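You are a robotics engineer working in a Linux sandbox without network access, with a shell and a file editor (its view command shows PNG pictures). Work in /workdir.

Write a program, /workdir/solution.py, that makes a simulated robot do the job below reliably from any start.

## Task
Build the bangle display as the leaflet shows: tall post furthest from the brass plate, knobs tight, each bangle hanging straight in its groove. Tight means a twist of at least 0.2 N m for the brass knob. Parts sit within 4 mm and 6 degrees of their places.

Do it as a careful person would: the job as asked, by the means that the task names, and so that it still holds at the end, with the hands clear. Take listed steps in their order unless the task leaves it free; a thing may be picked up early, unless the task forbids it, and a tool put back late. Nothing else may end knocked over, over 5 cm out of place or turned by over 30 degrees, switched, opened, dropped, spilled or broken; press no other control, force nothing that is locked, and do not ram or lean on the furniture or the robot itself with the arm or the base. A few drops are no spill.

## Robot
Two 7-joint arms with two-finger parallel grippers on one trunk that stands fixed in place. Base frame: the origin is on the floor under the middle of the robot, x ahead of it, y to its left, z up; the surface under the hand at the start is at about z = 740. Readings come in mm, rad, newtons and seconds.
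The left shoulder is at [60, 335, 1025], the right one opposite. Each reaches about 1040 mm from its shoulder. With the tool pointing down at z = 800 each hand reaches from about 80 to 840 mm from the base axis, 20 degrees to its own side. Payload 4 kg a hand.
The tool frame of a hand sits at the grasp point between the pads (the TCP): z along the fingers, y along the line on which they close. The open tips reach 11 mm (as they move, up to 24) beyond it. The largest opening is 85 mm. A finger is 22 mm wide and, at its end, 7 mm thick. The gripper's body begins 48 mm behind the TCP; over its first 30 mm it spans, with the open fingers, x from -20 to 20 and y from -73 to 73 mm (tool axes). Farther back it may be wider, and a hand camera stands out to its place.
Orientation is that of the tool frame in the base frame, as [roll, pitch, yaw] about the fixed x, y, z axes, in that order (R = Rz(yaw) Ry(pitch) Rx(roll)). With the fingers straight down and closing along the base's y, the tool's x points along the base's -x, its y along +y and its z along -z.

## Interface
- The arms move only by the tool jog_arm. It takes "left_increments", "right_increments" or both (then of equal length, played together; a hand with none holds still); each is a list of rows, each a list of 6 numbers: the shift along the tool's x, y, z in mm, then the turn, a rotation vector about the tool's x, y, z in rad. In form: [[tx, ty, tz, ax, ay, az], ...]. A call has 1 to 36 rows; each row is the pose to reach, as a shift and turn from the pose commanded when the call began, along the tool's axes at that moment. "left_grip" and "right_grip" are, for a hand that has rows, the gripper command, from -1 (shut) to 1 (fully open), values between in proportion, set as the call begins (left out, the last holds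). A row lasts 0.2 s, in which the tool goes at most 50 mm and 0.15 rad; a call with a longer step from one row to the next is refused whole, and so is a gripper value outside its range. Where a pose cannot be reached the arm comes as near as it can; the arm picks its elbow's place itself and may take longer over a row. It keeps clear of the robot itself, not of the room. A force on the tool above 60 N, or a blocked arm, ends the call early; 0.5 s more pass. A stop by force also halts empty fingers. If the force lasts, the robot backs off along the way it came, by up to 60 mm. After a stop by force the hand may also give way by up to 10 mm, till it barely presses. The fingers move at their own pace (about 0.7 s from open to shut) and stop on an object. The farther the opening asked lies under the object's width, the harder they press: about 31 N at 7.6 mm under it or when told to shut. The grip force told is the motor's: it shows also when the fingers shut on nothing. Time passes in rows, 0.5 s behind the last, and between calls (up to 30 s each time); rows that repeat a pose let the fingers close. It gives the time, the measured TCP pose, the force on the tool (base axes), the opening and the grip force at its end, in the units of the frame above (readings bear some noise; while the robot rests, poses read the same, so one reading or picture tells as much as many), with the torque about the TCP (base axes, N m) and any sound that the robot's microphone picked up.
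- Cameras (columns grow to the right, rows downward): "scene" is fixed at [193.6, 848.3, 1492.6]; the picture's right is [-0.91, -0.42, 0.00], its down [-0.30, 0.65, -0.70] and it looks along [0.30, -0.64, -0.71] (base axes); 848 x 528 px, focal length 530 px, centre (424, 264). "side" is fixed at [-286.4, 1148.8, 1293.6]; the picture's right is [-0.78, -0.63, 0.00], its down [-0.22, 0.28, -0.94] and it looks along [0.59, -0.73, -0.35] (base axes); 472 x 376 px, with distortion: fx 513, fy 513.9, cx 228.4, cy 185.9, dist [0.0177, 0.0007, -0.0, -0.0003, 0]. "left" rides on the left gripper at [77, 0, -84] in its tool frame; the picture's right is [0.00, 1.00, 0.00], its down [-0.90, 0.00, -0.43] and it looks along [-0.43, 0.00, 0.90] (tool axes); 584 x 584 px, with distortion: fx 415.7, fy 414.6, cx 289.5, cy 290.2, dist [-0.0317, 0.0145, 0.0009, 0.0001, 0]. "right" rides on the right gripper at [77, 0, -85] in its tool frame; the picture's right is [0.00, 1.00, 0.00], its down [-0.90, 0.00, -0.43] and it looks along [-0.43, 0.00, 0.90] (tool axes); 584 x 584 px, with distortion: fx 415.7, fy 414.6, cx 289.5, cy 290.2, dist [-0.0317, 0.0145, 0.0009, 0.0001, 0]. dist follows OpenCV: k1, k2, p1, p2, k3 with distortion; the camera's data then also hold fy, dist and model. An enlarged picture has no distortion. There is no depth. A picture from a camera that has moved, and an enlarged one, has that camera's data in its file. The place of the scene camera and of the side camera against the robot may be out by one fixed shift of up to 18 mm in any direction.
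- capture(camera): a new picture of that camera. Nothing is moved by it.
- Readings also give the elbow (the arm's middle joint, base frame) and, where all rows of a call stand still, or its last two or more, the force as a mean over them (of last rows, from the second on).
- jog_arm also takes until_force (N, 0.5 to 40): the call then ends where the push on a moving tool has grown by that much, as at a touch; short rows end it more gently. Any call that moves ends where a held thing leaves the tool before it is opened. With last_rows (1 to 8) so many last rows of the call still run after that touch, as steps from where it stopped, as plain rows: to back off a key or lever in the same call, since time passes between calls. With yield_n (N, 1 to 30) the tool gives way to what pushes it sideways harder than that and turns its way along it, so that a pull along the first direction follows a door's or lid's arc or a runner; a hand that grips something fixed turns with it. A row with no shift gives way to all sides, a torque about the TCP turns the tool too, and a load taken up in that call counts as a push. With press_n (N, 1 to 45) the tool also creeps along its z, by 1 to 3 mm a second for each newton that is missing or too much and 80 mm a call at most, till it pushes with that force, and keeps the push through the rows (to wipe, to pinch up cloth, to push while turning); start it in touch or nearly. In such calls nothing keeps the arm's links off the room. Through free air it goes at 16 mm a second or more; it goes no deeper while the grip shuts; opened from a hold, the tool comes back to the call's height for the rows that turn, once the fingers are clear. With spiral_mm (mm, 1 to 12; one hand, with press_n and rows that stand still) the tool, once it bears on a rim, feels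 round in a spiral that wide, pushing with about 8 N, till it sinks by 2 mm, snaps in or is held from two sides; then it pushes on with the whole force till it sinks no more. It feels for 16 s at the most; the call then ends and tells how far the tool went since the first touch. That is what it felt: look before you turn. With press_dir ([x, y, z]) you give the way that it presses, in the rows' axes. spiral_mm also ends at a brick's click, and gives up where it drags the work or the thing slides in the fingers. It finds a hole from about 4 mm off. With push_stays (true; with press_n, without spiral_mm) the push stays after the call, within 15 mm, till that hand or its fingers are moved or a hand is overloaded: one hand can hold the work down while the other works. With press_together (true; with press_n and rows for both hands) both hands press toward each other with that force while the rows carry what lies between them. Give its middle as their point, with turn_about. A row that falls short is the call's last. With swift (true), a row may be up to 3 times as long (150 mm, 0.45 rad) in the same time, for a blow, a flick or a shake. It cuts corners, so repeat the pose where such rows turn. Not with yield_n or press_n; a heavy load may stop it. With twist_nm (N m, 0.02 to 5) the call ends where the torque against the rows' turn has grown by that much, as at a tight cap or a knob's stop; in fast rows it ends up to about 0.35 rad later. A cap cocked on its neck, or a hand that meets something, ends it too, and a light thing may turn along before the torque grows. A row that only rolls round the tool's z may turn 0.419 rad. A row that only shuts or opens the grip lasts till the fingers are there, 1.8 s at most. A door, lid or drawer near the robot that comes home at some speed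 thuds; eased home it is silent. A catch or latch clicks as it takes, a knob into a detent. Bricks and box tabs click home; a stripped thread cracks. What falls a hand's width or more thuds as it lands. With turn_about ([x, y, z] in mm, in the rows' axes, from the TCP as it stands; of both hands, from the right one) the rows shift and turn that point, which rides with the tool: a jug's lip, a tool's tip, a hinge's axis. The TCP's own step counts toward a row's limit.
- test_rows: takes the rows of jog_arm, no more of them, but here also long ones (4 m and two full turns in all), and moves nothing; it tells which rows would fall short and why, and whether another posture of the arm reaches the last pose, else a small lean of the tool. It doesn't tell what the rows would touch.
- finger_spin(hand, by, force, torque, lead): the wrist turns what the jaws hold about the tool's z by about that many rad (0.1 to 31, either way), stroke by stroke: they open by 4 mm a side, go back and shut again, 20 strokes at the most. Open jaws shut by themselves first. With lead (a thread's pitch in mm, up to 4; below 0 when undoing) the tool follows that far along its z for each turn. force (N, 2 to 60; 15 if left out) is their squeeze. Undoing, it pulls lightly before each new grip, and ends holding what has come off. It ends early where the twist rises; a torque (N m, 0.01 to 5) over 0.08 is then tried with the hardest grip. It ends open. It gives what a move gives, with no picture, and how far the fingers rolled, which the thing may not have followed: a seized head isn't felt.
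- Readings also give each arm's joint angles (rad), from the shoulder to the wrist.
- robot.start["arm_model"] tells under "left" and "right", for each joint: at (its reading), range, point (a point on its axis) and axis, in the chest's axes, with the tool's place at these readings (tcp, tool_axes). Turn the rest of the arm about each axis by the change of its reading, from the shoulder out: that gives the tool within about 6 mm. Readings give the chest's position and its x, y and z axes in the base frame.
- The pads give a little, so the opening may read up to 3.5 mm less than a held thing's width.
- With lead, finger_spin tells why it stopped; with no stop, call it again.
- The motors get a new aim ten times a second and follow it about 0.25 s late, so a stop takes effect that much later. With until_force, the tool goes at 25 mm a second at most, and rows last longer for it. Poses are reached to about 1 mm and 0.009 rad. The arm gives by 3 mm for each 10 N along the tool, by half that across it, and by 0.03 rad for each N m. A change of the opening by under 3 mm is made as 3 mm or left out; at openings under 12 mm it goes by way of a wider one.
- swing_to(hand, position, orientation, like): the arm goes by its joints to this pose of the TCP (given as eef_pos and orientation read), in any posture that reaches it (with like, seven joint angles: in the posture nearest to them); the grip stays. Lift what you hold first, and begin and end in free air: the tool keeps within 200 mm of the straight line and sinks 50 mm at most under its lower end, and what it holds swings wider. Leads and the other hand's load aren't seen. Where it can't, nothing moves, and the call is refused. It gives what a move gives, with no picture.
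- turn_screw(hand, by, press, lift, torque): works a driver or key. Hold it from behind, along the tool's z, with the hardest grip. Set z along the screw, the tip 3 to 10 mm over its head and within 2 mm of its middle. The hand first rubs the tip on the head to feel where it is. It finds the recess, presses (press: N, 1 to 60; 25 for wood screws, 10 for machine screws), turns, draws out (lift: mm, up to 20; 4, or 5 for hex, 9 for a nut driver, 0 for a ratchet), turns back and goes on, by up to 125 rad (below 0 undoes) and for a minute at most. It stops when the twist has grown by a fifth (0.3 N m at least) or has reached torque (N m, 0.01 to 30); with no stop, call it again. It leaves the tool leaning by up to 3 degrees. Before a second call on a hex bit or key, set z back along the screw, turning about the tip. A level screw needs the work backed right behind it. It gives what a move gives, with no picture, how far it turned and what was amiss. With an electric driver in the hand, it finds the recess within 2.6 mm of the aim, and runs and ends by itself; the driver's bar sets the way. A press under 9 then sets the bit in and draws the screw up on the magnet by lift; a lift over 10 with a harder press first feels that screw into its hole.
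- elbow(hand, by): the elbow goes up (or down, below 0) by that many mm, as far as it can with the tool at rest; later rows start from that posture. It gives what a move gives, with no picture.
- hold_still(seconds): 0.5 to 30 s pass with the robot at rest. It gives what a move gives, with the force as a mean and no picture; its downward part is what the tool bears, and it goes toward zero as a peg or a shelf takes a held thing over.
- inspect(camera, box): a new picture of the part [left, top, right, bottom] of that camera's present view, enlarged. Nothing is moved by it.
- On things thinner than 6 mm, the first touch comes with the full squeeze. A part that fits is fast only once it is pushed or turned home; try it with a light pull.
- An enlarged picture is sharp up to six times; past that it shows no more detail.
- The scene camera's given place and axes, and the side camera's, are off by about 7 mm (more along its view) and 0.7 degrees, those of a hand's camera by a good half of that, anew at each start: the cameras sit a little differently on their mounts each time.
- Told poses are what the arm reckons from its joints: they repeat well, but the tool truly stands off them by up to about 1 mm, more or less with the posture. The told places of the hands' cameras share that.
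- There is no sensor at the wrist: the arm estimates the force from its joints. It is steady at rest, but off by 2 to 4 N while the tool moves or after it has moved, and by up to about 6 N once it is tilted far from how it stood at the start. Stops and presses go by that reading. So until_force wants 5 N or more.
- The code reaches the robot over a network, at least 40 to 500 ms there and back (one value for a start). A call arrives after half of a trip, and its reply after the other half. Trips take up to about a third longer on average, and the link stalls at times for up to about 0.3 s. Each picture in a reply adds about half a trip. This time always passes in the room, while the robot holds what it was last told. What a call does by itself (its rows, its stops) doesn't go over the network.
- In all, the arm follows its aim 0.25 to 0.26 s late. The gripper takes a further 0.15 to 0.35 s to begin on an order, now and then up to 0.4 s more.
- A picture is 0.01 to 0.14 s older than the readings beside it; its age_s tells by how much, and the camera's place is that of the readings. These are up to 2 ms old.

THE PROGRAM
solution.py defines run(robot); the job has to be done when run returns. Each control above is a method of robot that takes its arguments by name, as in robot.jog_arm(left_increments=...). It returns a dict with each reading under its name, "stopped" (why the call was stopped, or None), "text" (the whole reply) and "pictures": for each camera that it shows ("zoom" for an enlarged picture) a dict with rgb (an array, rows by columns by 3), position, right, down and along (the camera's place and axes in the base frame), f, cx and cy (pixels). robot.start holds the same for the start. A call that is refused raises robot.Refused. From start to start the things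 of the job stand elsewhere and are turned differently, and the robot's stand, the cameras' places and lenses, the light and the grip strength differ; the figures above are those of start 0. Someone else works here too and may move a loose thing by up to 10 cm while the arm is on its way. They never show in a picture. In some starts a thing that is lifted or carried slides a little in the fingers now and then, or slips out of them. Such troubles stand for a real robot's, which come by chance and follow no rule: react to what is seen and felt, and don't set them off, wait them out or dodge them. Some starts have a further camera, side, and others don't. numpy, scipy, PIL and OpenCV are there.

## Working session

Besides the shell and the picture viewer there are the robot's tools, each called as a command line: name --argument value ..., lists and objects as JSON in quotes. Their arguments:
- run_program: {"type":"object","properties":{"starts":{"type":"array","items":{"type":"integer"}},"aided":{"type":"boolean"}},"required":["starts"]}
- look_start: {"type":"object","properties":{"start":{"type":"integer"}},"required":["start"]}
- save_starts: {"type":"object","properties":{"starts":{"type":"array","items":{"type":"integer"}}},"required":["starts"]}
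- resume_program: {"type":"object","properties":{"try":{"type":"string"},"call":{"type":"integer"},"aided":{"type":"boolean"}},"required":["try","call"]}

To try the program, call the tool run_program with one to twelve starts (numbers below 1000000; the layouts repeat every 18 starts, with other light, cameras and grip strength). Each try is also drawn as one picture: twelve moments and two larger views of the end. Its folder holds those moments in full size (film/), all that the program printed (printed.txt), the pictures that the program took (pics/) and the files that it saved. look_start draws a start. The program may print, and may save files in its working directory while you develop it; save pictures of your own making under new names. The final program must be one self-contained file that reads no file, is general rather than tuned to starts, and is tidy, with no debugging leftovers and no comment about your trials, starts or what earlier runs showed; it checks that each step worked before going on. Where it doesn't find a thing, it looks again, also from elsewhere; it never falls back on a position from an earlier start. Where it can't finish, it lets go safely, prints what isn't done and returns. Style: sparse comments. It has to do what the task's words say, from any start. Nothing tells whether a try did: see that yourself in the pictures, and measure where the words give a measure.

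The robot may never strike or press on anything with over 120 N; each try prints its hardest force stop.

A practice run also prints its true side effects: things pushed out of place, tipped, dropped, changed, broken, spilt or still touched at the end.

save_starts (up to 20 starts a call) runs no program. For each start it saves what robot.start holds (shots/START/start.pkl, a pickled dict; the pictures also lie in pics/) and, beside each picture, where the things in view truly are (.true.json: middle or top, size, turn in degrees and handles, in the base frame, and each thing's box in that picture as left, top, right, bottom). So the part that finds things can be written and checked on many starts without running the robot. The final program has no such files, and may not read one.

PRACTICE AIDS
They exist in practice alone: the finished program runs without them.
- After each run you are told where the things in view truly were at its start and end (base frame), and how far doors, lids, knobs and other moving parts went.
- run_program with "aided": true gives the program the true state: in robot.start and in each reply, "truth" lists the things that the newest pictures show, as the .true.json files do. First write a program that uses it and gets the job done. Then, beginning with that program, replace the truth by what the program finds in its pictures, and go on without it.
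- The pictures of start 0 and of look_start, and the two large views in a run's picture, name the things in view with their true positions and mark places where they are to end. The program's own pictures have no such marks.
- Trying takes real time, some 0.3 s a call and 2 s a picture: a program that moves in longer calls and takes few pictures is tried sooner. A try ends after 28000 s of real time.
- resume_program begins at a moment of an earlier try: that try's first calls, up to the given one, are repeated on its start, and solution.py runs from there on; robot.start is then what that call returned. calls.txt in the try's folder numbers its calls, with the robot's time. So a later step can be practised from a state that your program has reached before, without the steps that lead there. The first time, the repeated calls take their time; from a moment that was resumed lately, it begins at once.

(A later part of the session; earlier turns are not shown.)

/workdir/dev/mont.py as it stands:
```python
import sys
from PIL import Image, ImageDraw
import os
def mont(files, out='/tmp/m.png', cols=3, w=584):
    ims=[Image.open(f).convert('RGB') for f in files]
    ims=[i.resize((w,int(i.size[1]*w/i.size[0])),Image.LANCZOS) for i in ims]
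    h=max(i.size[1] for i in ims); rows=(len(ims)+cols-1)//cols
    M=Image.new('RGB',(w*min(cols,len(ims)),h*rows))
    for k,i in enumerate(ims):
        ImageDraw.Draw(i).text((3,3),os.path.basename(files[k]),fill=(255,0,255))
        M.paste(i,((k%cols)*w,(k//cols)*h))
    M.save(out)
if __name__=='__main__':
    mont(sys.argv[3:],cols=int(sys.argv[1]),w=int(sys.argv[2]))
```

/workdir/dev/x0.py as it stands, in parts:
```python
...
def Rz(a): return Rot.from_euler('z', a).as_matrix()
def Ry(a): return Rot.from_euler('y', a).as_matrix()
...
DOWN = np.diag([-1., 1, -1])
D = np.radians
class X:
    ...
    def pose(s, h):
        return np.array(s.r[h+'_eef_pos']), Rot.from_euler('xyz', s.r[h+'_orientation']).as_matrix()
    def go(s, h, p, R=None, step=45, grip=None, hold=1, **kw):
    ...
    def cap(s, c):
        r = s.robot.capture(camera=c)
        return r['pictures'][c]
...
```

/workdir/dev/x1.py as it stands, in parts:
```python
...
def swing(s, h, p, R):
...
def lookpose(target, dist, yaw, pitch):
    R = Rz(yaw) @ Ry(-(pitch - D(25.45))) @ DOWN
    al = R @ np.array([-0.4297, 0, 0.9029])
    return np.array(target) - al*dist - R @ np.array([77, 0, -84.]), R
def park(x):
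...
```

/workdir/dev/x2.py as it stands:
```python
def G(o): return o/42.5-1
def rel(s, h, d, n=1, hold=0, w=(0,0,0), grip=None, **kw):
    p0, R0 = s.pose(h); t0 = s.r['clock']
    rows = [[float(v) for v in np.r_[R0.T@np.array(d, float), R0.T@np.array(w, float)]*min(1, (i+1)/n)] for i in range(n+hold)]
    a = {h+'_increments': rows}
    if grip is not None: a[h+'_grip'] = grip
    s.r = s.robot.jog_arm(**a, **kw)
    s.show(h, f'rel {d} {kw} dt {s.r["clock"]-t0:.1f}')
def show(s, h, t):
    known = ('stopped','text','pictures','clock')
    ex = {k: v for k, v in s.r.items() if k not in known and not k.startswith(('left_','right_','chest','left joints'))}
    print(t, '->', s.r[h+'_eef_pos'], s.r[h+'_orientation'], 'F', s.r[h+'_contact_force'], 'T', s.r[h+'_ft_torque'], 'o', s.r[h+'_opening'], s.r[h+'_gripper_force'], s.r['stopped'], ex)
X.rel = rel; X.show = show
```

resume_program --try "006_start0" --call 97

```text
start 0: the program crashed; ended at 652 s after 84 calls; force stops 0; side effects: none; picture: runs/007_start0/film.png
truly, at the start (base frame, mm): display plinth middle [450.0, 183.0, 755.0], turned -68.0 degrees; short post middle [351.0, 404.0, 828.0], turned -89.0 degrees; velvet bar middle [425.0, 554.0, 764.0], turned 1.0 degrees; green chunky bangle middle [368.0, -141.0, 786.0], turned -92.0 degrees; green chunky bangle middle [471.0, -177.0, 786.0], turned -92.0 degrees; blue chunky bangle middle [475.0, -81.0, 786.0], turned -92.0 degrees; blue chunky bangle middle [372.0, -47.0, 786.0], turned -92.0 degrees; purple chunky bangle middle [366.0, -205.0, 786.0], turned -92.0 degrees; purple chunky bangle middle [473.0, -114.0, 786.0], turned -92.0 degrees; tall post middle [501.0, 405.0, 873.0], turned -89.0 degrees; velvet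 bar middle [426.0, 479.0, 764.0], turned 1.0 degrees; red chunky bangle middle [371.0, -79.0, 786.0], turned -92.0 degrees; red chunky bangle middle [470.0, -209.0, 786.0], turned -92.0 degrees; orange chunky bangle middle [472.0, -146.0, 786.0], turned -92.0 degrees; orange chunky bangle middle [367.0, -173.0, 786.0], turned -92.0 degrees; yellow chunky bangle middle [476.0, -49.0, 786.0], turned -92.0 degrees
truly, at the end (base frame, mm): display plinth middle [450.0, 183.0, 755.0], turned -68.0 degrees; short post middle [406.0, 165.0, 827.0], turned -68.0 degrees; velvet bar middle [495.0, 201.0, 967.0], turned -70.0 degrees; green chunky bangle middle [422.0, 122.0, 862.0], turned -68.0 degrees; green chunky bangle middle [390.0, 206.0, 862.0], turned -68.0 degrees; blue chunky bangle middle [475.0, -80.0, 786.0], turned -92.0 degrees; blue chunky bangle middle [372.0, -47.0, 786.0], turned -92.0 degrees; purple chunky bangle middle [366.0, -204.0, 786.0], turned -92.0 degrees; purple chunky bangle middle [473.0, -115.0, 786.0], turned -92.0 degrees; tall post middle [494.0, 201.0, 872.0], turned -70.0 degrees; velvet bar middle [405.0, 165.0, 877.0], turned -69.0 degrees; red chunky bangle middle [510.0, 159.0, 952.0], turned -68.0 degrees; red chunky bangle middle [480.0, 244.0, 952.0], turned -68.0 degrees; orange chunky bangle middle [472.0, -147.0, 786.0], turned -92.0 degrees; orange chunky bangle middle [367.0, -172.0, 786.0], turned -92.0 degrees; yellow chunky bangle middle [476.0, -48.0, 786.0], turned -92.0 degrees
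46, -0.232, 0.78, -0.955] [2.0, -0.6, -2.4] 19.2
go left [ 442.7 -209.7  832.3] err [0.5 0.3 0.4] [0.001 0.    0.002] None [1.548, 1.0, 0.775, 1.335, -0.251, 0.719, -0.939] [1.3, -0.9, -1.6] 19.2
rel [0, 0, 0] {} dt 1.6 -> [443.0, -209.4, 832.8] [-3.14, -0.524, -0.028] F [1.4, -0.1, -2.2] T [0.22, 0.16, 0.1] o 9.9 30.4 None {}
rel [0, 0, 80] {} dt 2.2 -> [442.9, -208.9, 912.7] [3.14, -0.525, -0.03] F [1.7, -0.3, -1.7] T [0.2, 0.07, -0.08] o 9.9 31.4 None {}
go left [ 442.7 -209.7 1120. ] err [ 0.8  0.5 -0.1] [0. 0. 0.] None [1.461, 0.757, 0.852, 0.771, -0.162, 1.428, -0.852] [1.0, 0.1, -1.8] 9.9
go left [ 417.5  339.  1120. ] err [-0.1 -0.4 -0.7] [-0.003 -0.002 -0.002] None [1.597, -0.415, 0.993, 1.82, 0.646, 1.382, -1.066] [1.6, -1.0, -3.0] 9.9
go left [ 417.5  339.  1017.3] err [-0.5  0.5 -0.6] [ 0.003 -0.003 -0.   ] None [1.677, -0.377, 1.216, 2.098, 0.719, 1.044, -1.162] [2.0, 0.1, -0.9] 9.9
go left [ 460.   234.3 1017.3] err [ 0.2 -0.8 -0.2] [ 0.001 -0.003 -0.002] None [2.419, -0.29, 1.787, 1.927, 0.672, 1.047, -1.297] [0.9, -0.1, -2.2] 9.9
go left [ 460.   234.3 1007.3] err [-0.2  0.3  0.3] [-0.001  0.006  0.008] None [2.433, -0.295, 1.803, 1.958, 0.698, 1.014, -1.319] [1.1, -0.4, -1.2] 9.9
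rel [0, 0, 0] {} dt 1.8 -> [459.9, 234.6, 1007.8] [-3.14, -0.355, 0.377] F [1.1, -0.5, -1.1] T [0.2, 0.03, -0.08] o 19.2 0.0 None {}
rel [-12.67565821  -5.14705106  37.58770483] {} dt 1.8 -> [447.7, 229.0, 1045.6] [-3.14, -0.356, 0.377] F [1.6, -0.6, -2.0] T [0.23, -0.01, -0.02] o 19.2 0.1 None {}
go left [ 447.7  229.  1120. ] err [-0.6  0.8 -0.3] [-0.    -0.001  0.   ] None [2.068, -0.171, 1.445, 1.695, 0.485, 1.293, -1.08] [1.5, 0.2, -1.1] 19.2
swing left [ 436.4  176.1 1153.1] err [ 0.1 -0.   0.3] [ 0.     0.002 -0.001] None [ 0.57  0.06 -0.04  1.52  0.31  1.38 -1.03] 0.0 [0.555, 0.058, -0.061, 1.518, 0.311, 1.375, -1.035] dt 4.8
Traceback (most recent call last):
  File "solution.py", line 130, in run
    x.zoom('scene', [*pl, 900], 90)
    ~~~~~~^^^^^^^^^^^^^^^^^^^^^^^^^
  File "solution.py", line 29, in zoom
    pic = s.robot.capture(camera=c)['pictures'][c] if c in ('left', 'right') else s.robot.start['pictures'][c]
                                                                                  ~~~~~~~~~~~~~~~~~~~~~~~~~^^^
KeyError: 'scene'
```

```bash
cd /workdir/runs/007_start0; head -1 printed.txt; grep '^go\|^swing' printed.txt | cut -c1-60,95-160 | awk '{print}' | sed -n '1,18p'; tail -3 calls.txt; cd pics; python3 /workdir/dev/mont.py 5 350 $(ls *left.png | tail -30 | sed -n '1,15p;26,30p')
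```

```text
['stopped', 'text', 'clock', 'left_eef_pos', 'left_orientation', 'left_contact_force', 'left_ft_torque', 'left_opening', 'left_gripper_force', 'left_joint angles', 'left_elbow', 'right_eef_pos', 'right_orientation', 'right_contact_force', 'right_ft_torque', 'right_opening', 'right_gripper_force', 'right_joint angles', 'right_elbow', 'chest position', 'chest axes', 'taken', 'pictures', 'arm_model']
swing left [ 420 -100 1100] err [ 0.   0.  -0.4] [ 0.002 -0.   1.26  0.04  1.22 -0.86] 0.0 [1.489, 0.463, 0.695, 1.264, 0.037,
go left [ 349.1 -142.  1080. ] err [-0.4 -0.2  0.3] [-0.     0.648, 1.215, -0.009, 1.306, -0.976] [1.5, -0.7, -0.4] 19.5
go left [ 335.4 -141.5  873.9] err [ 0.3  0.6 -0.1] [-0.002  0.595, 1.623, -0.082, 0.75, -1.042] [2.8, -1.3, -1.4] 19.5
go left [ 349.1 -142.   836.3] err [-0.5 -0.3 -0.1] [ 0.002  0.565, 1.632, -0.108, 0.672, -1.031] [1.6, -0.9, -0.4] 19.5
go left [ 349.1 -142.  1120. ] err [ 1.3  1.  -0.1] [-0.001  0.649, 1.093, -0.01, 1.431, -0.953] [1.5, 0.0, -0.8] 9.9
go left [ 455.8   13.5 1120. ] err [-0.1 -0.6 -0.9] [ 0.003  0.707, 1.127, -0.154, 1.55, -0.915] [0.6, -1.0, -0.7] 9.9
go left [455.8  13.5 929.7] err [-0.3 -0.9  0.1] [-0.    -0.681, 1.581, -0.25, 1.005, -0.883] [1.4, 0.1, -1.2] 9.9
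go left [413.3 118.2 929.7] err [0.4 0.5 0.1] [ 0.     0.005, 1.923, -0.138, 0.833, -0.82] [1.6, -1.1, -1.4] 9.9
go left [413.3 118.2 919.7] err [ 0.3 -0.6 -0.3] [-0.    -0.714, 1.934, -0.161, 0.808, -0.794] [1.0, -1.1, -0.2] 9.9
go left [ 406.5  115.4 1120. ] err [-0.2 -0.4  0.3] [-0.001  0.78, 1.485, 0.012, 1.424, -0.911] [1.9, -0.5, -1.2] 19.2
go left [ 443.7 -177.7 1080. ] err [ 1.  -0.3 -0.7] [ 0.006  0.672, 1.051, 0.026, 1.222, -0.93] [2.3, -0.9, -1.5] 19.2
go left [ 423.7 -177.   867. ] err [ 0.7  0.4 -0.2] [-0.002  0.63, 1.471, 0.012, 0.681, -1.101] [2.5, -0.3, -0.8] 19.2
go left [ 443.7 -177.7  832.3] err [-0.1 -0.3 -0.1] [-0.002  0.604, 1.457, -0.003, 0.618, -1.091] [1.5, -1.2, -2.1] 19.2
go left [ 443.7 -177.7 1120. ] err [ 0.   0.4 -0.1] [0. 0. 02, 0.042, 1.328, -0.911] [0.0, -1.1, -1.5] 9.9
go left [ 345.5  309.7 1120. ] err [-0.4  0.1 -0.5] [ 0.001 , 0.99, 1.709, 0.15, 1.538, -0.656] [1.0, -1.4, -0.6] 9.9
go left [345.5 309.7 930.5] err [ 0.1 -0.   0.1] [-0.002  0.141, 2.192, -0.19, 0.885, -0.195] [1.7, -1.1, -0.1] 9.9
go left [388.  205.  930.5] err [-0.3 -0.6 -0.4] [ 0.002 -0.995, 2.005, -0.351, 0.976, -0.346] [1.1, -0.4, -1.6] 9.9
go left [388.  205.  920.5] err [0.6 0.2 0.4] [ 0.002 -0.002.021, -0.382, 0.953, -0.312] [0.2, -0.4, -0.9] 9.9
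179 646.7 s jog_arm
180 651.5 s swing_to
181 651.8 s capture
```

View /tmp/m.png

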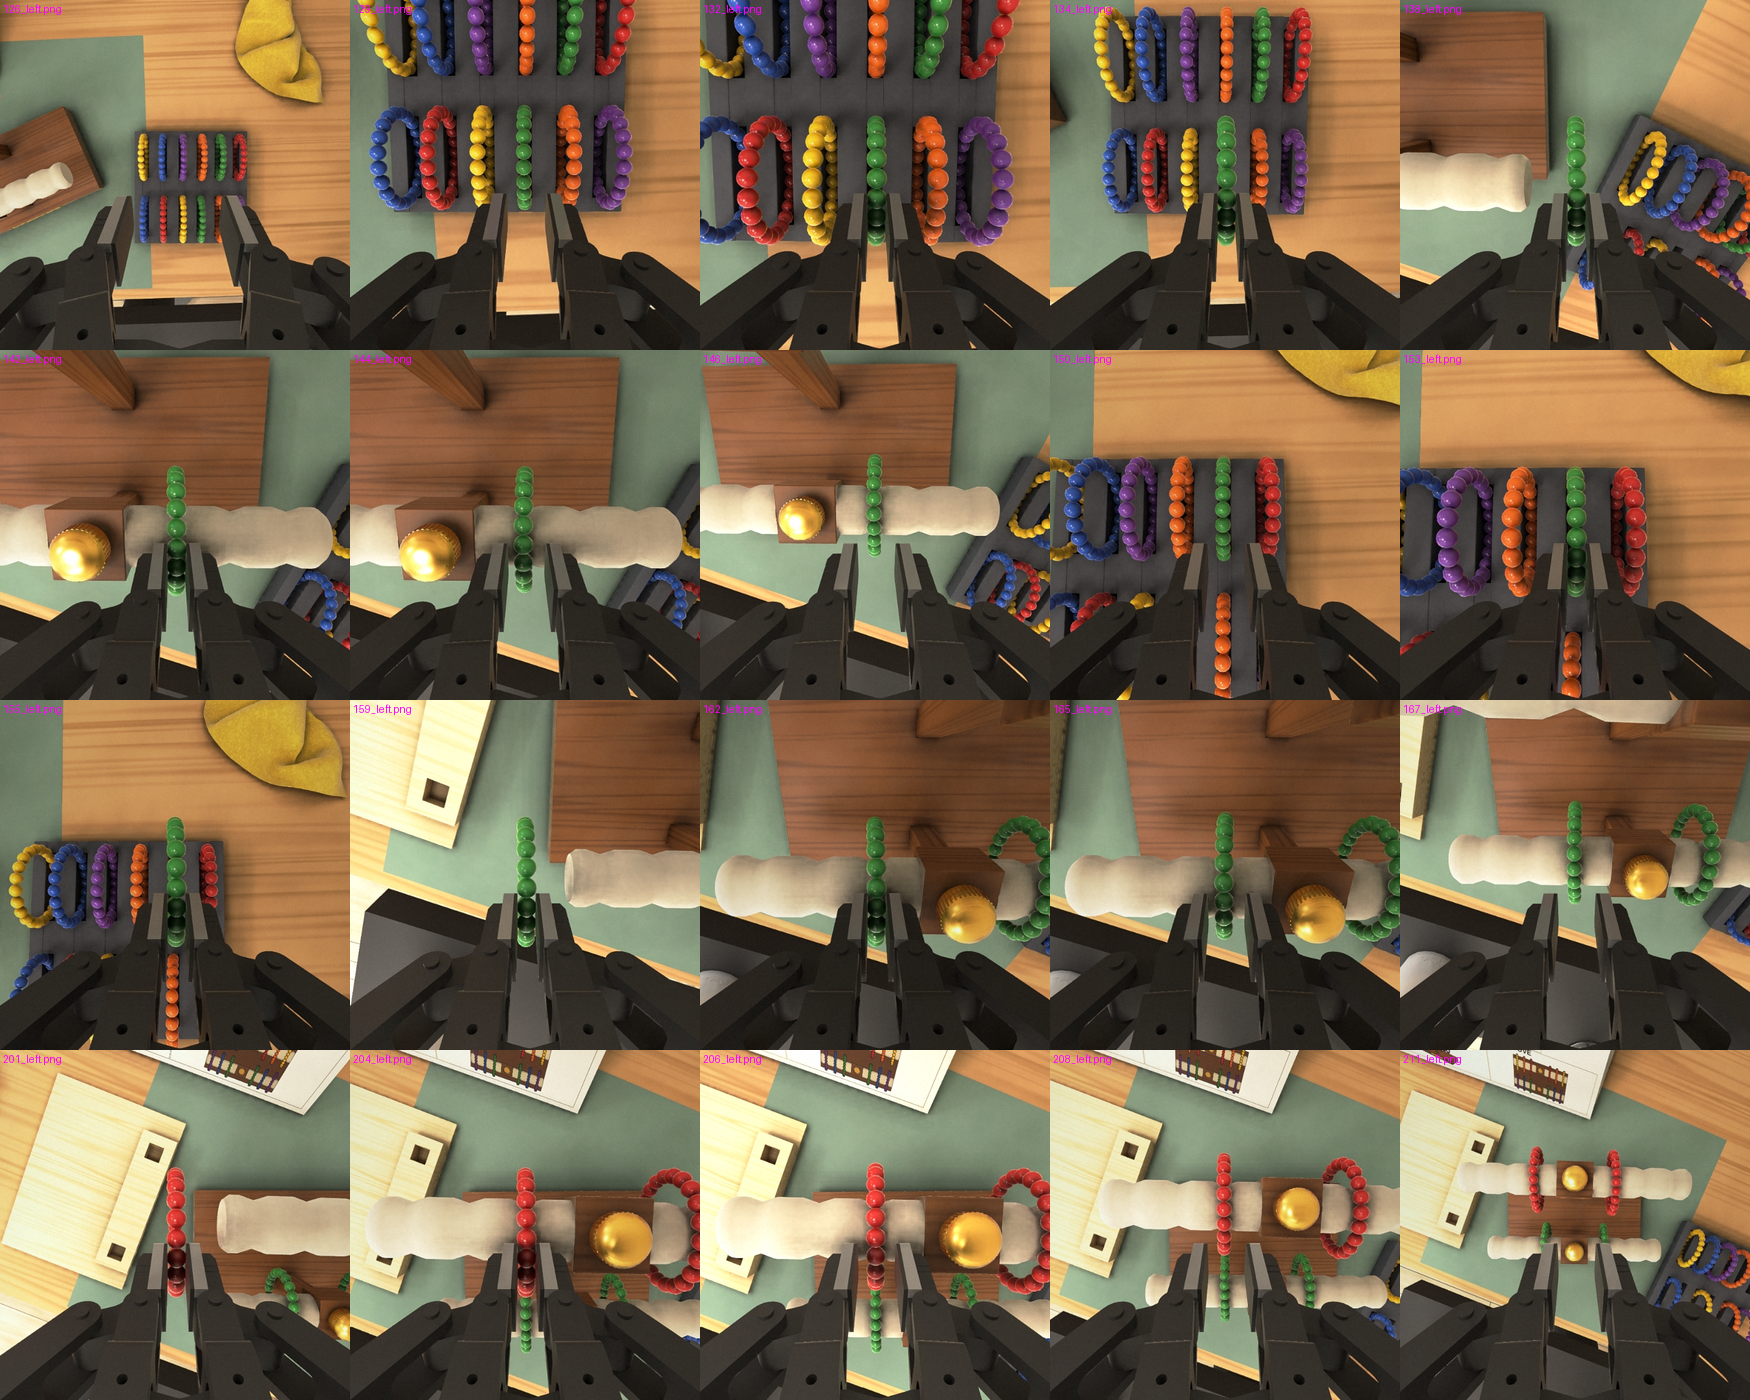

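```bash
cd /workdir/dev
cat x0.py x1.py x2.py > ../solution.py; cat >> ../solution.py <<'EOF'
def run(robot):
    x = X(robot); L = 'left'
    pl = np.array([449.44, 181.41]); a = D(-67.9); ey = np.array([-np.sin(a), np.cos(a)]); ex = np.array([np.cos(a), np.sin(a)])
    h = pl + 48*ey; Rq = Rz(D(170))@DOWN
    x.swing(L, [*h, 1100], Rq); x.go(L, [*h, 1012], Rq, step=25, grip=G(38))
    x.rel(L, [0,0,0], grip=-1)
    for i in range(8):
        x.rel(L, [0,0,0], w=[0,0,0.02], n=1, hold=2)
    x.rel(L, [0,0,0], w=[0,0,2.0], n=6, twist_nm=0.3)
    x.rel(L, [0,0,0], w=[0,0,-2.5], n=7, twist_nm=0.2)
    for i in range(8):
        x.rel(L, [0,0,0], w=[0,0,-0.04], n=1, hold=2)
    x.rel(L, [0,0,0], w=[0,0,2.0], n=6)
    x.rel(L, [0,0,0], w=[0,0,-2.5], n=30, twist_nm=0.3)
    for i in range(3):
        x.rel(L, [0,0,0], w=[0,0,-0.15], n=2, hold=2)
    x.rel(L, [0,0,0], grip=G(35))
    x.rel(L, [0,0,0], w=[0,0,2.4], n=6);  print(x.r['left_joint angles']); x.rel(L, [0,0,0], w=[0,0,-4.8], n=12); print(x.r['left_joint angles']); x.rel(L, [0,0,0], w=[0,0,4.8], n=12, twist_nm=0.2); print(x.r['left_joint angles'])
    x.go(L, [*h, 1100])
EOF
```

```text
(no output)
```

resume_program --try "006_start0" --call 97

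```text
start 0: the program ran to its end; ended at 595 s after 31 calls; force stops 0; side effects: none; picture: runs/008_start0/film.png
truly, at the start (base frame, mm): display plinth middle [450.0, 183.0, 755.0], turned -68.0 degrees; short post middle [351.0, 404.0, 828.0], turned -89.0 degrees; velvet bar middle [425.0, 554.0, 764.0], turned 1.0 degrees; green chunky bangle middle [368.0, -141.0, 786.0], turned -92.0 degrees; green chunky bangle middle [471.0, -177.0, 786.0], turned -92.0 degrees; blue chunky bangle middle [475.0, -81.0, 786.0], turned -92.0 degrees; blue chunky bangle middle [372.0, -47.0, 786.0], turned -92.0 degrees; purple chunky bangle middle [366.0, -205.0, 786.0], turned -92.0 degrees; purple chunky bangle middle [473.0, -114.0, 786.0], turned -92.0 degrees; tall post middle [501.0, 405.0, 873.0], turned -89.0 degrees; velvet bar middle [426.0, 479.0, 764.0], turned 1.0 degrees; red chunky bangle middle [371.0, -79.0, 786.0], turned -92.0 degrees; red chunky bangle middle [470.0, -209.0, 786.0], turned -92.0 degrees; orange chunky bangle middle [472.0, -146.0, 786.0], turned -92.0 degrees; orange chunky bangle middle [367.0, -173.0, 786.0], turned -92.0 degrees; yellow chunky bangle middle [476.0, -49.0, 786.0], turned -92.0 degrees
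truly, at the end (base frame, mm): display plinth middle [450.0, 183.0, 755.0], turned -68.0 degrees; short post middle [406.0, 165.0, 827.0], turned -68.0 degrees; velvet bar middle [495.0, 201.0, 967.0], turned -69.0 degrees; green chunky bangle middle [368.0, -141.0, 786.0], turned -92.0 degrees; green chunky bangle middle [471.0, -177.0, 786.0], turned -92.0 degrees; blue chunky bangle middle [475.0, -81.0, 786.0], turned -92.0 degrees; blue chunky bangle middle [372.0, -47.0, 786.0], turned -92.0 degrees; purple chunky bangle middle [366.0, -205.0, 786.0], turned -92.0 degrees; purple chunky bangle middle [473.0, -114.0, 786.0], turned -92.0 degrees; tall post middle [494.0, 201.0, 872.0], turned -69.0 degrees; velvet bar middle [405.0, 165.0, 877.0], turned -69.0 degrees; red chunky bangle middle [371.0, -79.0, 786.0], turned -92.0 degrees; red chunky bangle middle [470.0, -209.0, 786.0], turned -92.0 degrees; orange chunky bangle middle [472.0, -146.0, 786.0], turned -92.0 degrees; orange chunky bangle middle [367.0, -173.0, 786.0], turned -92.0 degrees; yellow chunky bangle middle [476.0, -49.0, 786.0], turned -92.0 degrees
0] {} dt 1.4 -> [493.5, 199.3, 1012.0] [-3.136, 0.009, 0.31] F [0.8, -0.7, -1.8] T [0.11, 0.22, 0.28] o 25.0 30.5 None {}
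rel [0, 0, 0] {} dt 1.4 -> [493.6, 198.9, 1012.0] [-3.136, 0.008, 0.27] F [0.9, -0.4, -1.0] T [0.21, 0.37, 0.21] o 25.0 30.8 None {}
rel [0, 0, 0] {} dt 1.4 -> [493.5, 199.0, 1011.9] [-3.135, 0.009, 0.229] F [2.2, -1.2, -1.4] T [0.25, 0.41, 0.29] o 25.0 30.8 None {}
rel [0, 0, 0] {} dt 1.4 -> [493.5, 199.2, 1011.9] [-3.134, 0.009, 0.185] F [2.6, -1.8, -0.7] T [0.24, 0.44, 0.32] o 25.3 30.7 None {}
rel [0, 0, 0] {} dt 2.2 -> [494.3, 198.7, 1011.9] [3.141, 0.017, 2.178] F [3.1, -0.2, 0.6] T [0.02, 0.08, -0.03] o 24.3 30.7 None {}
rel [0, 0, 0] {'twist_nm': 0.3} dt 5.4 -> [494.2, 198.7, 1011.8] [-3.135, 0.026, 0.417] F [0.9, -0.2, 0.0] T [-0.03, 0.25, 0.0] o 24.3 30.6 stopped in row 22 (left hand): the torque grew by the amount asked; the commanded pose is now the measured one {'stopped in row 22 (left hand)': 'the torque grew by the amount asked; the commanded pose is now the measured one'}
rel [0, 0, 0] {} dt 1.6 -> [494.3, 199.0, 1011.7] [-3.133, 0.028, 0.284] F [1.2, -0.3, -1.6] T [0.16, 0.33, 0.42] o 25.0 30.4 None {}
rel [0, 0, 0] {} dt 1.6 -> [494.1, 199.2, 1011.9] [-3.133, 0.028, 0.134] F [1.3, -1.0, 0.9] T [0.19, 0.3, 0.07] o 25.6 30.4 None {}
rel [0, 0, 0] {} dt 1.5 -> [494.2, 199.0, 1011.8] [-3.131, 0.028, -0.023] F [0.6, -0.8, -0.8] T [0.27, 0.11, 0.07] o 25.9 31.1 None {}
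rel [0, 0, 0] {} dt 1.4 -> [494.3, 198.9, 1011.9] [-3.131, 0.028, -0.032] F [0.9, -1.2, -1.2] T [0.25, 0.15, -0.16] o 35.2 0.1 None {}
rel [0, 0, 0] {} dt 2.9 -> [494.4, 199.2, 1012.1] [-3.133, 0.03, 2.372] F [1.6, -0.8, -1.4] T [0.11, 0.31, -0.1] o 35.2 0.1 None {}
[1.094, 0.85, 1.679, 1.557, -0.88, 1.662, -1.836]
rel [0, 0, 0] {} dt 4.4 -> [493.8, 199.0, 1011.7] [-3.128, 0.026, -2.435] F [1.6, -1.2, -0.8] T [0.23, 0.22, -0.03] o 35.2 0.0 None {}
[-0.445, 0.817, -1.504, 1.506, 0.843, 1.557, 1.4]
rel [0, 0, 0] {'twist_nm': 0.2} dt 4.7 -> [493.6, 199.2, 1011.9] [-3.124, 0.028, 0.628] F [0.9, -0.8, -1.3] T [0.14, 0.16, -0.18] o 35.2 0.0 stopped in row 8 (left hand): the torque grew by the amount asked; the commanded pose is now the measured one {'stopped in row 8 (left hand)': 'the torque grew by the amount asked; the commanded pose is now the measured one'}
[0.836, 0.478, 0.866, 1.497, -0.368, 1.368, -0.569]
go left [ 493.9  199.5 1100. ] err [-0.1 -0.1  0.6] [-0.002  0.003 -0.   ] None [0.812, 0.428, 0.867, 1.264, -0.325, 1.62, -0.625] [0.9, -0.7, -0.6] 35.2
```

```bash
cd /workdir/runs/008_start0; sed "s/{'stopped in row.*//" printed.txt | cut -c1-270
```

```text
swing left [ 493.9  199.5 1100. ] err [0.1 0.6 0.3] [ 0.001 -0.002  0.003] None [ 0.5   0.34  0.32  1.28 -0.1   1.54 -0.02] 0.0 [0.473, 0.339, 0.279, 1.279, -0.091, 1.538, -0.03] dt 5.5
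go left [ 493.9  199.5 1012. ] err [-0.6 -0.9 -0.7] [ 0.     0.003 -0.006] None [0.499, 0.374, 0.298, 1.52, -0.113, 1.262, -0.016] [1.4, -0.9, -0.2] 37.8
rel [0, 0, 0] {} dt 1.5 -> [493.4, 198.8, 1011.6] [3.142, -0.005, -0.169] F [1.7, -1.0, 0.1] T [0.14, 0.33, -0.09] o 25.6 31.6 None {}
rel [0, 0, 0] {} dt 1.4 -> [493.4, 198.8, 1011.6] [3.142, -0.003, -0.152] F [1.1, -0.5, 0.1] T [0.22, 0.28, -0.06] o 25.6 31.0 None {}
rel [0, 0, 0] {} dt 1.4 -> [493.4, 198.8, 1011.6] [3.141, -0.005, -0.135] F [1.2, 0.2, 0.0] T [0.01, 0.18, -0.01] o 25.6 30.6 None {}
rel [0, 0, 0] {} dt 1.4 -> [493.5, 198.9, 1011.6] [-3.142, -0.005, -0.115] F [1.4, 0.6, -0.3] T [0.04, 0.21, -0.16] o 25.6 30.6 None {}
rel [0, 0, 0] {} dt 1.3 -> [493.5, 199.0, 1011.6] [-3.141, -0.005, -0.1] F [1.2, 1.2, -1.1] T [-0.06, 0.18, -0.36] o 25.6 30.6 None {}
rel [0, 0, 0] {} dt 1.4 -> [493.8, 198.7, 1011.6] [3.142, -0.005, -0.082] F [1.5, 0.9, -0.4] T [0.11, 0.39, -0.42] o 25.6 30.9 None {}
rel [0, 0, 0] {} dt 1.4 -> [493.8, 198.8, 1011.6] [-3.14, -0.006, -0.063] F [2.4, 0.4, -0.5] T [0.01, 0.28, -0.44] o 25.6 30.4 None {}
rel [0, 0, 0] {} dt 1.4 -> [494.1, 199.0, 1011.7] [-3.14, -0.007, -0.038] F [2.5, 0.5, -0.4] T [-0.05, 0.25, -0.31] o 25.6 30.7 None {}
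rel [0, 0, 0] {} dt 1.4 -> [494.2, 199.2, 1011.7] [-3.141, 0.002, -0.021] F [1.3, 1.0, -1.0] T [0.07, 0.22, -0.29] o 25.6 30.5 None {}
rel [0, 0, 0] {'twist_nm': 0.3} dt 2.4 -> [494.2, 198.3, 1012.2] [3.133, 0.007, 1.988] F [1.6, -1.8, 1.4] T [0.27, -0.16, -0.1] o 24.3 31.3 None {}
rel [0, 0, 0] {'twist_nm': 0.2} dt 2.2 -> [493.4, 198.8, 1012.0] [-3.138, 0.009, 0.482] F [1.4, -0.7, -0.7] T [0.07, 0.19, -0.55] o 24.3 30.2 stopped in row 6 (left hand): the torque grew by the amount asked; the commanded pose is now the measured one 
rel [0, 0, 0] {} dt 1.4 -> [493.6, 198.8, 1012.0] [-3.138, 0.009, 0.459] F [1.5, -0.8, -1.7] T [0.03, 0.17, -0.11] o 24.3 30.6 None {}
rel [0, 0, 0] {} dt 1.4 -> [493.5, 198.7, 1012.0] [-3.136, 0.009, 0.417] F [1.5, -1.3, -0.9] T [0.16, 0.35, -0.18] o 24.3 30.7 None {}
rel [0, 0, 0] {} dt 1.3 -> [493.5, 198.9, 1012.0] [-3.136, 0.008, 0.386] F [1.9, -0.9, -1.1] T [0.14, 0.41, 0.07] o 24.3 30.8 None {}
rel [0, 0, 0] {} dt 1.4 -> [493.5, 199.0, 1012.0] [-3.136, 0.009, 0.347] F [1.2, -0.8, -1.9] T [0.22, 0.35, 0.26] o 24.3 30.8 None {}
rel [0, 0, 0] {} dt 1.4 -> [493.5, 199.3, 1012.0] [-3.136, 0.009, 0.31] F [0.8, -0.7, -1.8] T [0.11, 0.22, 0.28] o 25.0 30.5 None {}
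rel [0, 0, 0] {} dt 1.4 -> [493.6, 198.9, 1012.0] [-3.136, 0.008, 0.27] F [0.9, -0.4, -1.0] T [0.21, 0.37, 0.21] o 25.0 30.8 None {}
rel [0, 0, 0] {} dt 1.4 -> [493.5, 199.0, 1011.9] [-3.135, 0.009, 0.229] F [2.2, -1.2, -1.4] T [0.25, 0.41, 0.29] o 25.0 30.8 None {}
rel [0, 0, 0] {} dt 1.4 -> [493.5, 199.2, 1011.9] [-3.134, 0.009, 0.185] F [2.6, -1.8, -0.7] T [0.24, 0.44, 0.32] o 25.3 30.7 None {}
rel [0, 0, 0] {} dt 2.2 -> [494.3, 198.7, 1011.9] [3.141, 0.017, 2.178] F [3.1, -0.2, 0.6] T [0.02, 0.08, -0.03] o 24.3 30.7 None {}
rel [0, 0, 0] {'twist_nm': 0.3} dt 5.4 -> [494.2, 198.7, 1011.8] [-3.135, 0.026, 0.417] F [0.9, -0.2, 0.0] T [-0.03, 0.25, 0.0] o 24.3 30.6 stopped in row 22 (left hand): the torque grew by the amount asked; the commanded pose is now the measured one 
rel [0, 0, 0] {} dt 1.6 -> [494.3, 199.0, 1011.7] [-3.133, 0.028, 0.284] F [1.2, -0.3, -1.6] T [0.16, 0.33, 0.42] o 25.0 30.4 None {}
rel [0, 0, 0] {} dt 1.6 -> [494.1, 199.2, 1011.9] [-3.133, 0.028, 0.134] F [1.3, -1.0, 0.9] T [0.19, 0.3, 0.07] o 25.6 30.4 None {}
rel [0, 0, 0] {} dt 1.5 -> [494.2, 199.0, 1011.8] [-3.131, 0.028, -0.023] F [0.6, -0.8, -0.8] T [0.27, 0.11, 0.07] o 25.9 31.1 None {}
rel [0, 0, 0] {} dt 1.4 -> [494.3, 198.9, 1011.9] [-3.131, 0.028, -0.032] F [0.9, -1.2, -1.2] T [0.25, 0.15, -0.16] o 35.2 0.1 None {}
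rel [0, 0, 0] {} dt 2.9 -> [494.4, 199.2, 1012.1] [-3.133, 0.03, 2.372] F [1.6, -0.8, -1.4] T [0.11, 0.31, -0.1] o 35.2 0.1 None {}
[1.094, 0.85, 1.679, 1.557, -0.88, 1.662, -1.836]
rel [0, 0, 0] {} dt 4.4 -> [493.8, 199.0, 1011.7] [-3.128, 0.026, -2.435] F [1.6, -1.2, -0.8] T [0.23, 0.22, -0.03] o 35.2 0.0 None {}
[-0.445, 0.817, -1.504, 1.506, 0.843, 1.557, 1.4]
rel [0, 0, 0] {'twist_nm': 0.2} dt 4.7 -> [493.6, 199.2, 1011.9] [-3.124, 0.028, 0.628] F [0.9, -0.8, -1.3] T [0.14, 0.16, -0.18] o 35.2 0.0 stopped in row 8 (left hand): the torque grew by the amount asked; the commanded pose is now the measured one 
[0.836, 0.478, 0.866, 1.497, -0.368, 1.368, -0.569]
go left [ 493.9  199.5 1100. ] err [-0.1 -0.1  0.6] [-0.002  0.003 -0.   ] None [0.812, 0.428, 0.867, 1.264, -0.325, 1.62, -0.625] [0.9, -0.7, -0.6] 35.2
```

```bash
cd /workdir/dev
cat x0.py x1.py x2.py > ../solution.py; cat >> ../solution.py <<'EOF'
def run(robot):
    import json
    x = X(robot); L = 'left'
    T = robot.start['truth']
    T = T if isinstance(T, list) else T['things']
    def find(n): return [np.array(t['centre']) for t in T if n in t['name']]
    pl = find('plinth')[0]; pl[2] = 770
    park(x)
    p = x.pose(L)[0]
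    x.go(L, [p[0], p[1], 1130])
    x.swing(L, [430, 60, 1200], DOWN); x.cap(L)
    x.swing(L, *lookpose(pl, 370, D(20), D(5))); x.cap(L)
    x.swing(L, *lookpose(pl, 400, D(100), D(25))); x.cap(L)
    x.swing(L, *lookpose(pl, 370, D(190), D(10))); x.cap(L)
    b = np.mean(find('bangle'), 0)
    x.swing(L, *lookpose(b+[-15,0,0], 330, D(180), D(-5))); x.cap(L)
    x.swing(L, [470, 380, 1200], Rz(D(90))@DOWN); x.cap(L)
    tp = find('tall post')[0]
    x.go(L, [tp[0], tp[1], 1040], grip=G(40)); x.cap(L)
    sp = find('short post')[0]
    x.go(L, [sp[0], sp[1], 1040]); x.go(L, [sp[0], sp[1], 950]); x.cap(L)
EOF
```

```text
(no output)
```

run_program --starts '[1,3,4,5,6,7,8,11,13,14]' --aided true

```text
start 1: the program ran to its end; ended at 44 s after 19 calls; force stops 0; side effects: none; picture: runs/009_start1/film.png
truly, at the start (base frame, mm): display plinth middle [579.0, 142.0, 755.0], turned -82.0 degrees; short post middle [415.0, 367.0, 828.0], turned -95.0 degrees; velvet bar middle [554.0, 494.0, 764.0], turned 174.0 degrees; green chunky bangle middle [456.0, -185.0, 786.0], turned -85.0 degrees; green chunky bangle middle [563.0, -208.0, 786.0], turned -85.0 degrees; blue chunky bangle middle [555.0, -113.0, 786.0], turned -85.0 degrees; blue chunky bangle middle [449.0, -90.0, 786.0], turned -85.0 degrees; purple chunky bangle middle [462.0, -248.0, 786.0], turned -85.0 degrees; purple chunky bangle middle [558.0, -146.0, 786.0], turned -85.0 degrees; tall post middle [564.0, 353.0, 873.0], turned -95.0 degrees; velvet bar middle [497.0, 435.0, 764.0], turned -5.0 degrees; red chunky bangle middle [452.0, -122.0, 786.0], turned -85.0 degrees; red chunky bangle middle [565.0, -240.0, 786.0], turned -85.0 degrees; orange chunky bangle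 middle [560.0, -178.0, 786.0], turned -85.0 degrees; orange chunky bangle middle [459.0, -217.0, 786.0], turned -85.0 degrees; yellow chunky bangle middle [553.0, -81.0, 786.0], turned -85.0 degrees
truly, at the end (base frame, mm): display plinth middle [579.0, 142.0, 755.0], turned -82.0 degrees; short post middle [415.0, 367.0, 828.0], turned -95.0 degrees; velvet bar middle [554.0, 494.0, 764.0], turned 174.0 degrees; green chunky bangle middle [456.0, -185.0, 786.0], turned -85.0 degrees; green chunky bangle middle [563.0, -208.0, 786.0], turned -85.0 degrees; blue chunky bangle middle [555.0, -113.0, 786.0], turned -85.0 degrees; blue chunky bangle middle [449.0, -90.0, 786.0], turned -85.0 degrees; purple chunky bangle middle [462.0, -248.0, 786.0], turned -85.0 degrees; purple chunky bangle middle [558.0, -146.0, 786.0], turned -85.0 degrees; tall post middle [564.0, 353.0, 873.0], turned -95.0 degrees; velvet bar middle [497.0, 435.0, 764.0], turned -5.0 degrees; red chunky bangle middle [452.0, -122.0, 786.0], turned -85.0 degrees; red chunky bangle middle [565.0, -240.0, 786.0], turned -85.0 degrees; orange chunky bangle middle [560.0, -178.0, 786.0], turned -85.0 degrees; orange chunky bangle middle [459.0, -217.0, 786.0], turned -85.0 degrees; yellow chunky bangle middle [553.0, -81.0, 786.0], turned -85.0 degrees
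316., 1426.]), array([-177., -335., 1372.])] [ 267.34976116 -328.69755749 1475.3899384 ]
clock: 4.2
left_eef_pos: [515.8, 171.9, 1009.9]
left_orientation: [3.141, 0.0, -3.14]
left_contact_force: [0.2, 0.0, -0.6]
left_ft_torque: [-0.09, 0.06, -0.08]
left_opening: 85.3
left_gripper_force: 0.1
left_joint angles: [-0.086, 0.534, -0.696, 1.388, 0.342, 1.34, 2.522]
left_elbow: [270.0, 354.9, 1389.0]
right_eef_pos: [266.8, -328.7, 1475.9]
right_orientation: [2.313, 0.724, 2.119]
right_contact_force: [3.6, -5.4, -3.3]
right_ft_torque: [0.2, -0.03, 0.42]
right_opening: 85.3
right_gripper_force: 0.1
right_joint angles: [-0.007, -0.599, 0.003, 1.196, -0.009, 1.504, 2.454]
right_elbow: [-177.0, -333.9, 1373.0]
chest position: [0.2, -0.1, 1024.8]
chest axes: [[1.0, 0.0, 0.0], [0.0, 1.0, 0.0], [0.0, 0.0, 1.0]]
go left [ 515.8  171.9 1130. ] err [-0.2 -0.2  0.1] [ 0.002 -0.002  0.   ] None [-0.04, 0.494, -0.71, 1.045, 0.318, 1.698, 2.573] [1.6, 0.6, -0.9] 85.3
swing left [ 430   60 1200] err [-0.4 -0.1  0.4] [-0.004 -0.002 -0.002] None [ 0.8   0.39  0.32  0.89 -0.12  1.88  2.6 ] 0.0 [0.808, 0.389, 0.339, 0.885, -0.129, 1.887, 2.604] dt 3.7
swing left [ 588.9  145.6 1033. ] err [ 0.1 -0.1 -0.4] [0.001 0.003 0.003] None [ 0.16  0.94 -0.3   0.51  0.01  1.99  2.42] 0.9 [0.157, 0.944, -0.307, 0.49, 0.012, 2.0, 2.423] dt 3.1
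swing left [ 595.1   50.7 1047.9] err [-0.1 -0.1  0.1] [-0.002 -0.004 -0.   ] None [ 0.63  0.77  0.45  0.74 -0.31  1.67  1.06] 0.0 [0.611, 0.768, 0.386, 0.731, -0.271, 1.676, 1.042] dt 5.4
swing left [ 591.2  144.2 1032.9] err [-0.4  0.   0.2] [-0.001 -0.005  0.001] None [ 0.68  0.47  0.43  1.35 -0.07  1.12 -0.47] 0.0 [0.668, 0.471, 0.412, 1.346, -0.065, 1.124, -0.471] dt 5.9
swing left [ 444.4 -166.2 1003.3] err [ 0.1 -0.  -0.2] [-0.004 -0.    -0.   ] None [ 1.28  0.63  0.25  1.26  0.37  1.04 -1.24] 0.0 [1.288, 0.628, 0.276, 1.265, 0.353, 1.031, -1.229] dt 3.6
swing left [ 470  380 1200] err [ 0.   0.2 -0.3] [-0.001 -0.004  0.   ] None [-0.21  0.27 -0.13  1.06  0.04  1.82  1.66] 0.0 [-0.202, 0.265, -0.122, 1.056, 0.037, 1.822, 1.665] dt 9.7
go left [ 564.  353. 1040.] err [-0.3 -1.1  0.6] [ 0.002  0.004 -0.001] None [-0.127, 0.483, -0.138, 1.244, 0.065, 1.417, 1.566] [1.0, 1.1, -1.2] 40.0
go left [ 415.  367. 1040.] err [0.3 0.5 0.5] [0. 0. 0.] None [-0.236, 0.14, -0.147, 1.73, 0.021, 1.272, 1.655] [0.0, -0.4, -1.1] 40.0
go left [415. 367. 950.] err [ 0.2  0.  -0.3] [0. 0. 0.] None [-0.229, 0.236, -0.147, 1.929, 0.042, 0.979, 1.634] [0.1, 0.6, -1.9] 40.0

start 3: the program ran to its end; ended at 39 s after 19 calls; force stops 0; side effects: none; picture: runs/009_start3/film.png
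truly, at the start (base frame, mm): display plinth middle [569.0, 134.0, 755.0], turned -97.0 degrees; short post middle [427.0, 351.0, 828.0], turned -84.0 degrees; velvet bar middle [469.0, 528.0, 764.0], turned 23.0 degrees; green chunky bangle middle [472.0, -202.0, 786.0], turned -90.0 degrees; green chunky bangle middle [576.0, -234.0, 786.0], turned -90.0 degrees; blue chunky bangle middle [576.0, -138.0, 786.0], turned -90.0 degrees; blue chunky bangle middle [473.0, -107.0, 786.0], turned -90.0 degrees; purple chunky bangle middle [472.0, -266.0, 786.0], turned -90.0 degrees; purple chunky bangle middle [576.0, -172.0, 786.0], turned -90.0 degrees; tall post middle [577.0, 366.0, 873.0], turned -84.0 degrees; velvet bar middle [494.0, 433.0, 764.0], turned 6.0 degrees; red chunky bangle middle [472.0, -139.0, 786.0], turned -90.0 degrees; red chunky bangle middle [576.0, -266.0, 786.0], turned -90.0 degrees; orange chunky bangle middle [576.0, -204.0, 786.0], turned -90.0 degrees; orange chunky bangle middle [472.0, -234.0, 786.0], turned -90.0 degrees; yellow chunky bangle middle [577.0, -106.0, 786.0], turned -90.0 degrees
truly, at the end (base frame, mm): display plinth middle [569.0, 134.0, 755.0], turned -97.0 degrees; short post middle [427.0, 351.0, 828.0], turned -84.0 degrees; velvet bar middle [469.0, 528.0, 764.0], turned 23.0 degrees; green chunky bangle middle [472.0, -202.0, 786.0], turned -90.0 degrees; green chunky bangle middle [576.0, -234.0, 786.0], turned -90.0 degrees; blue chunky bangle middle [576.0, -138.0, 786.0], turned -90.0 degrees; blue chunky bangle middle [473.0, -107.0, 786.0], turned -90.0 degrees; purple chunky bangle middle [472.0, -266.0, 786.0], turned -90.0 degrees; purple chunky bangle middle [576.0, -172.0, 786.0], turned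 -90.0 degrees; tall post middle [577.0, 366.0, 873.0], turned -84.0 degrees; velvet bar middle [494.0, 433.0, 764.0], turned 6.0 degrees; red chunky bangle middle [472.0, -139.0, 786.0], turned -90.0 degrees; red chunky bangle middle [576.0, -266.0, 786.0], turned -90.0 degrees; orange chunky bangle middle [576.0, -204.0, 786.0], turned -90.0 degrees; orange chunky bangle middle [472.0, -234.0, 786.0], turned -90.0 degrees; yellow chunky bangle middle [577.0, -106.0, 786.0], turned -90.0 degrees
178., -335., 1372.])] [ 267.11242565 -328.68736813 1475.21535517]
clock: 3.9
left_eef_pos: [537.3, 81.4, 1007.2]
left_orientation: [3.142, 0.0, 3.141]
left_contact_force: [0.3, 0.0, -0.2]
left_ft_torque: [0.02, 0.01, 0.03]
left_opening: 85.1
left_gripper_force: 0.1
left_joint angles: [0.237, 0.623, -0.461, 1.176, 0.265, 1.4, 2.473]
left_elbow: [298.2, 279.1, 1367.9]
right_eef_pos: [267.3, -328.5, 1475.7]
right_orientation: [2.295, 0.7, 2.089]
right_contact_force: [3.8, 5.3, -1.8]
right_ft_torque: [-0.3, -0.02, -0.61]
right_opening: 85.1
right_gripper_force: 0.0
right_joint angles: [-0.026, -0.597, 0.005, 1.194, -0.026, 1.506, 2.435]
right_elbow: [-175.9, -328.8, 1373.1]
chest position: [0.1, -0.0, 1024.8]
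chest axes: [[1.0, -0.0001, 0.0], [0.0001, 1.0, 0.0], [0.0, 0.0, 1.0]]
go left [ 537.3   81.4 1130. ] err [-0.7 -0.4  0.7] [ 0.001 -0.002  0.   ] None [0.295, 0.614, -0.466, 0.782, 0.269, 1.787, 2.517] [1.1, 0.3, 0.7] 85.1
swing left [ 430   60 1200] err [-0.5  0.2  0.2] [0.    0.002 0.001] None [ 0.79  0.39  0.31  0.89 -0.12  1.88  2.6 ] 0.0 [0.806, 0.387, 0.339, 0.887, -0.133, 1.885, 2.609] dt 2.9
swing left [ 578.9  137.6 1033. ] err [-0.  -0.  -0.9] [-0.    -0.001 -0.003] None [ 0.19  0.9  -0.19  0.57 -0.08  1.96  2.44] 0.0 [0.188, 0.902, -0.216, 0.569, -0.061, 1.958, 2.428] dt 2.6
swing left [ 585.1   42.7 1047.9] err [-0.1 -0.1 -0.2] [-0.002 -0.004 -0.   ] None [ 0.65  0.75  0.41  0.78 -0.29  1.65  1.04] 0.0 [0.618, 0.747, 0.335, 0.764, -0.23, 1.656, 1.009] dt 5.1
swing left [ 581.2  136.2 1032.9] err [0.4 0.  0.1] [ 0.002 -0.003 -0.001] None [ 0.71  0.46  0.44  1.37 -0.06  1.11 -0.49] 0.0 [0.698, 0.459, 0.415, 1.367, -0.052, 1.117, -0.501] dt 5.4
swing left [ 461.3 -188.  1003.3] err [-0.1  0.3 -0.5] [-0.002 -0.    -0.   ] None [ 1.26  0.69  0.26  1.14  0.34  1.08 -1.2 ] 0.0 [1.264, 0.695, 0.274, 1.141, 0.326, 1.08, -1.194] dt 3.1
swing left [ 470  380 1200] err [-0.2 -0.2 -0.3] [ 0.004 -0.003 -0.002] None [-0.21  0.27 -0.13  1.05  0.04  1.82  1.66] 0.0 [-0.195, 0.262, -0.112, 1.061, 0.033, 1.817, 1.665] dt 9.3
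go left [ 577.  366. 1040.] err [-0.2 -1.1 -0.4] [-0.005  0.005 -0.001] None [-0.14, 0.52, -0.12, 1.189, 0.059, 1.438, 1.593] [0.0, -0.2, 0.6] 39.6
go left [ 427.  351. 1040.] err [-0.2  0.9 -0.1] [ 0.003  0.    -0.001] None [-0.192, 0.164, -0.15, 1.703, 0.024, 1.276, 1.604] [-0.3, 0.4, -0.1] 39.6
go left [427. 351. 950.] err [-0.7  0.6  0. ] [-0.001  0.     0.   ] None [-0.183, 0.258, -0.15, 1.897, 0.044, 0.991, 1.583] [0.9, 0.1, 0.8] 39.6

start 4: the program ran to its end; ended at 41 s after 19 calls; force stops 0; side effects: none; picture: runs/009_start4/film.png
truly, at the start (base frame, mm): display plinth middle [470.0, 173.0, 755.0], turned -83.0 degrees; short post middle [330.0, 357.0, 828.0], turned -89.0 degrees; velvet bar middle [402.0, 509.0, 764.0], turned 1.0 degrees; green chunky bangle middle [389.0, -180.0, 786.0], turned -99.0 degrees; green chunky bangle middle [487.0, -227.0, 786.0], turned -99.0 degrees; blue chunky bangle middle [502.0, -132.0, 786.0], turned -99.0 degrees; blue chunky bangle middle [403.0, -87.0, 786.0], turned -99.0 degrees; purple chunky bangle middle [380.0, -243.0, 786.0], turned -99.0 degrees; purple chunky bangle middle [497.0, -165.0, 786.0], turned -99.0 degrees; tall post middle [480.0, 360.0, 873.0], turned -89.0 degrees; velvet bar middle [381.0, 443.0, 764.0], turned 2.0 degrees; red chunky bangle middle [398.0, -118.0, 786.0], turned -99.0 degrees; red chunky bangle middle [483.0, -259.0, 786.0], turned -99.0 degrees; orange chunky bangle middle [492.0, -197.0, 786.0], turned -99.0 degrees; orange chunky bangle middle [384.0, -212.0, 786.0], turned -99.0 degrees; yellow chunky bangle middle [506.0, -101.0, 786.0], turned -99.0 degrees
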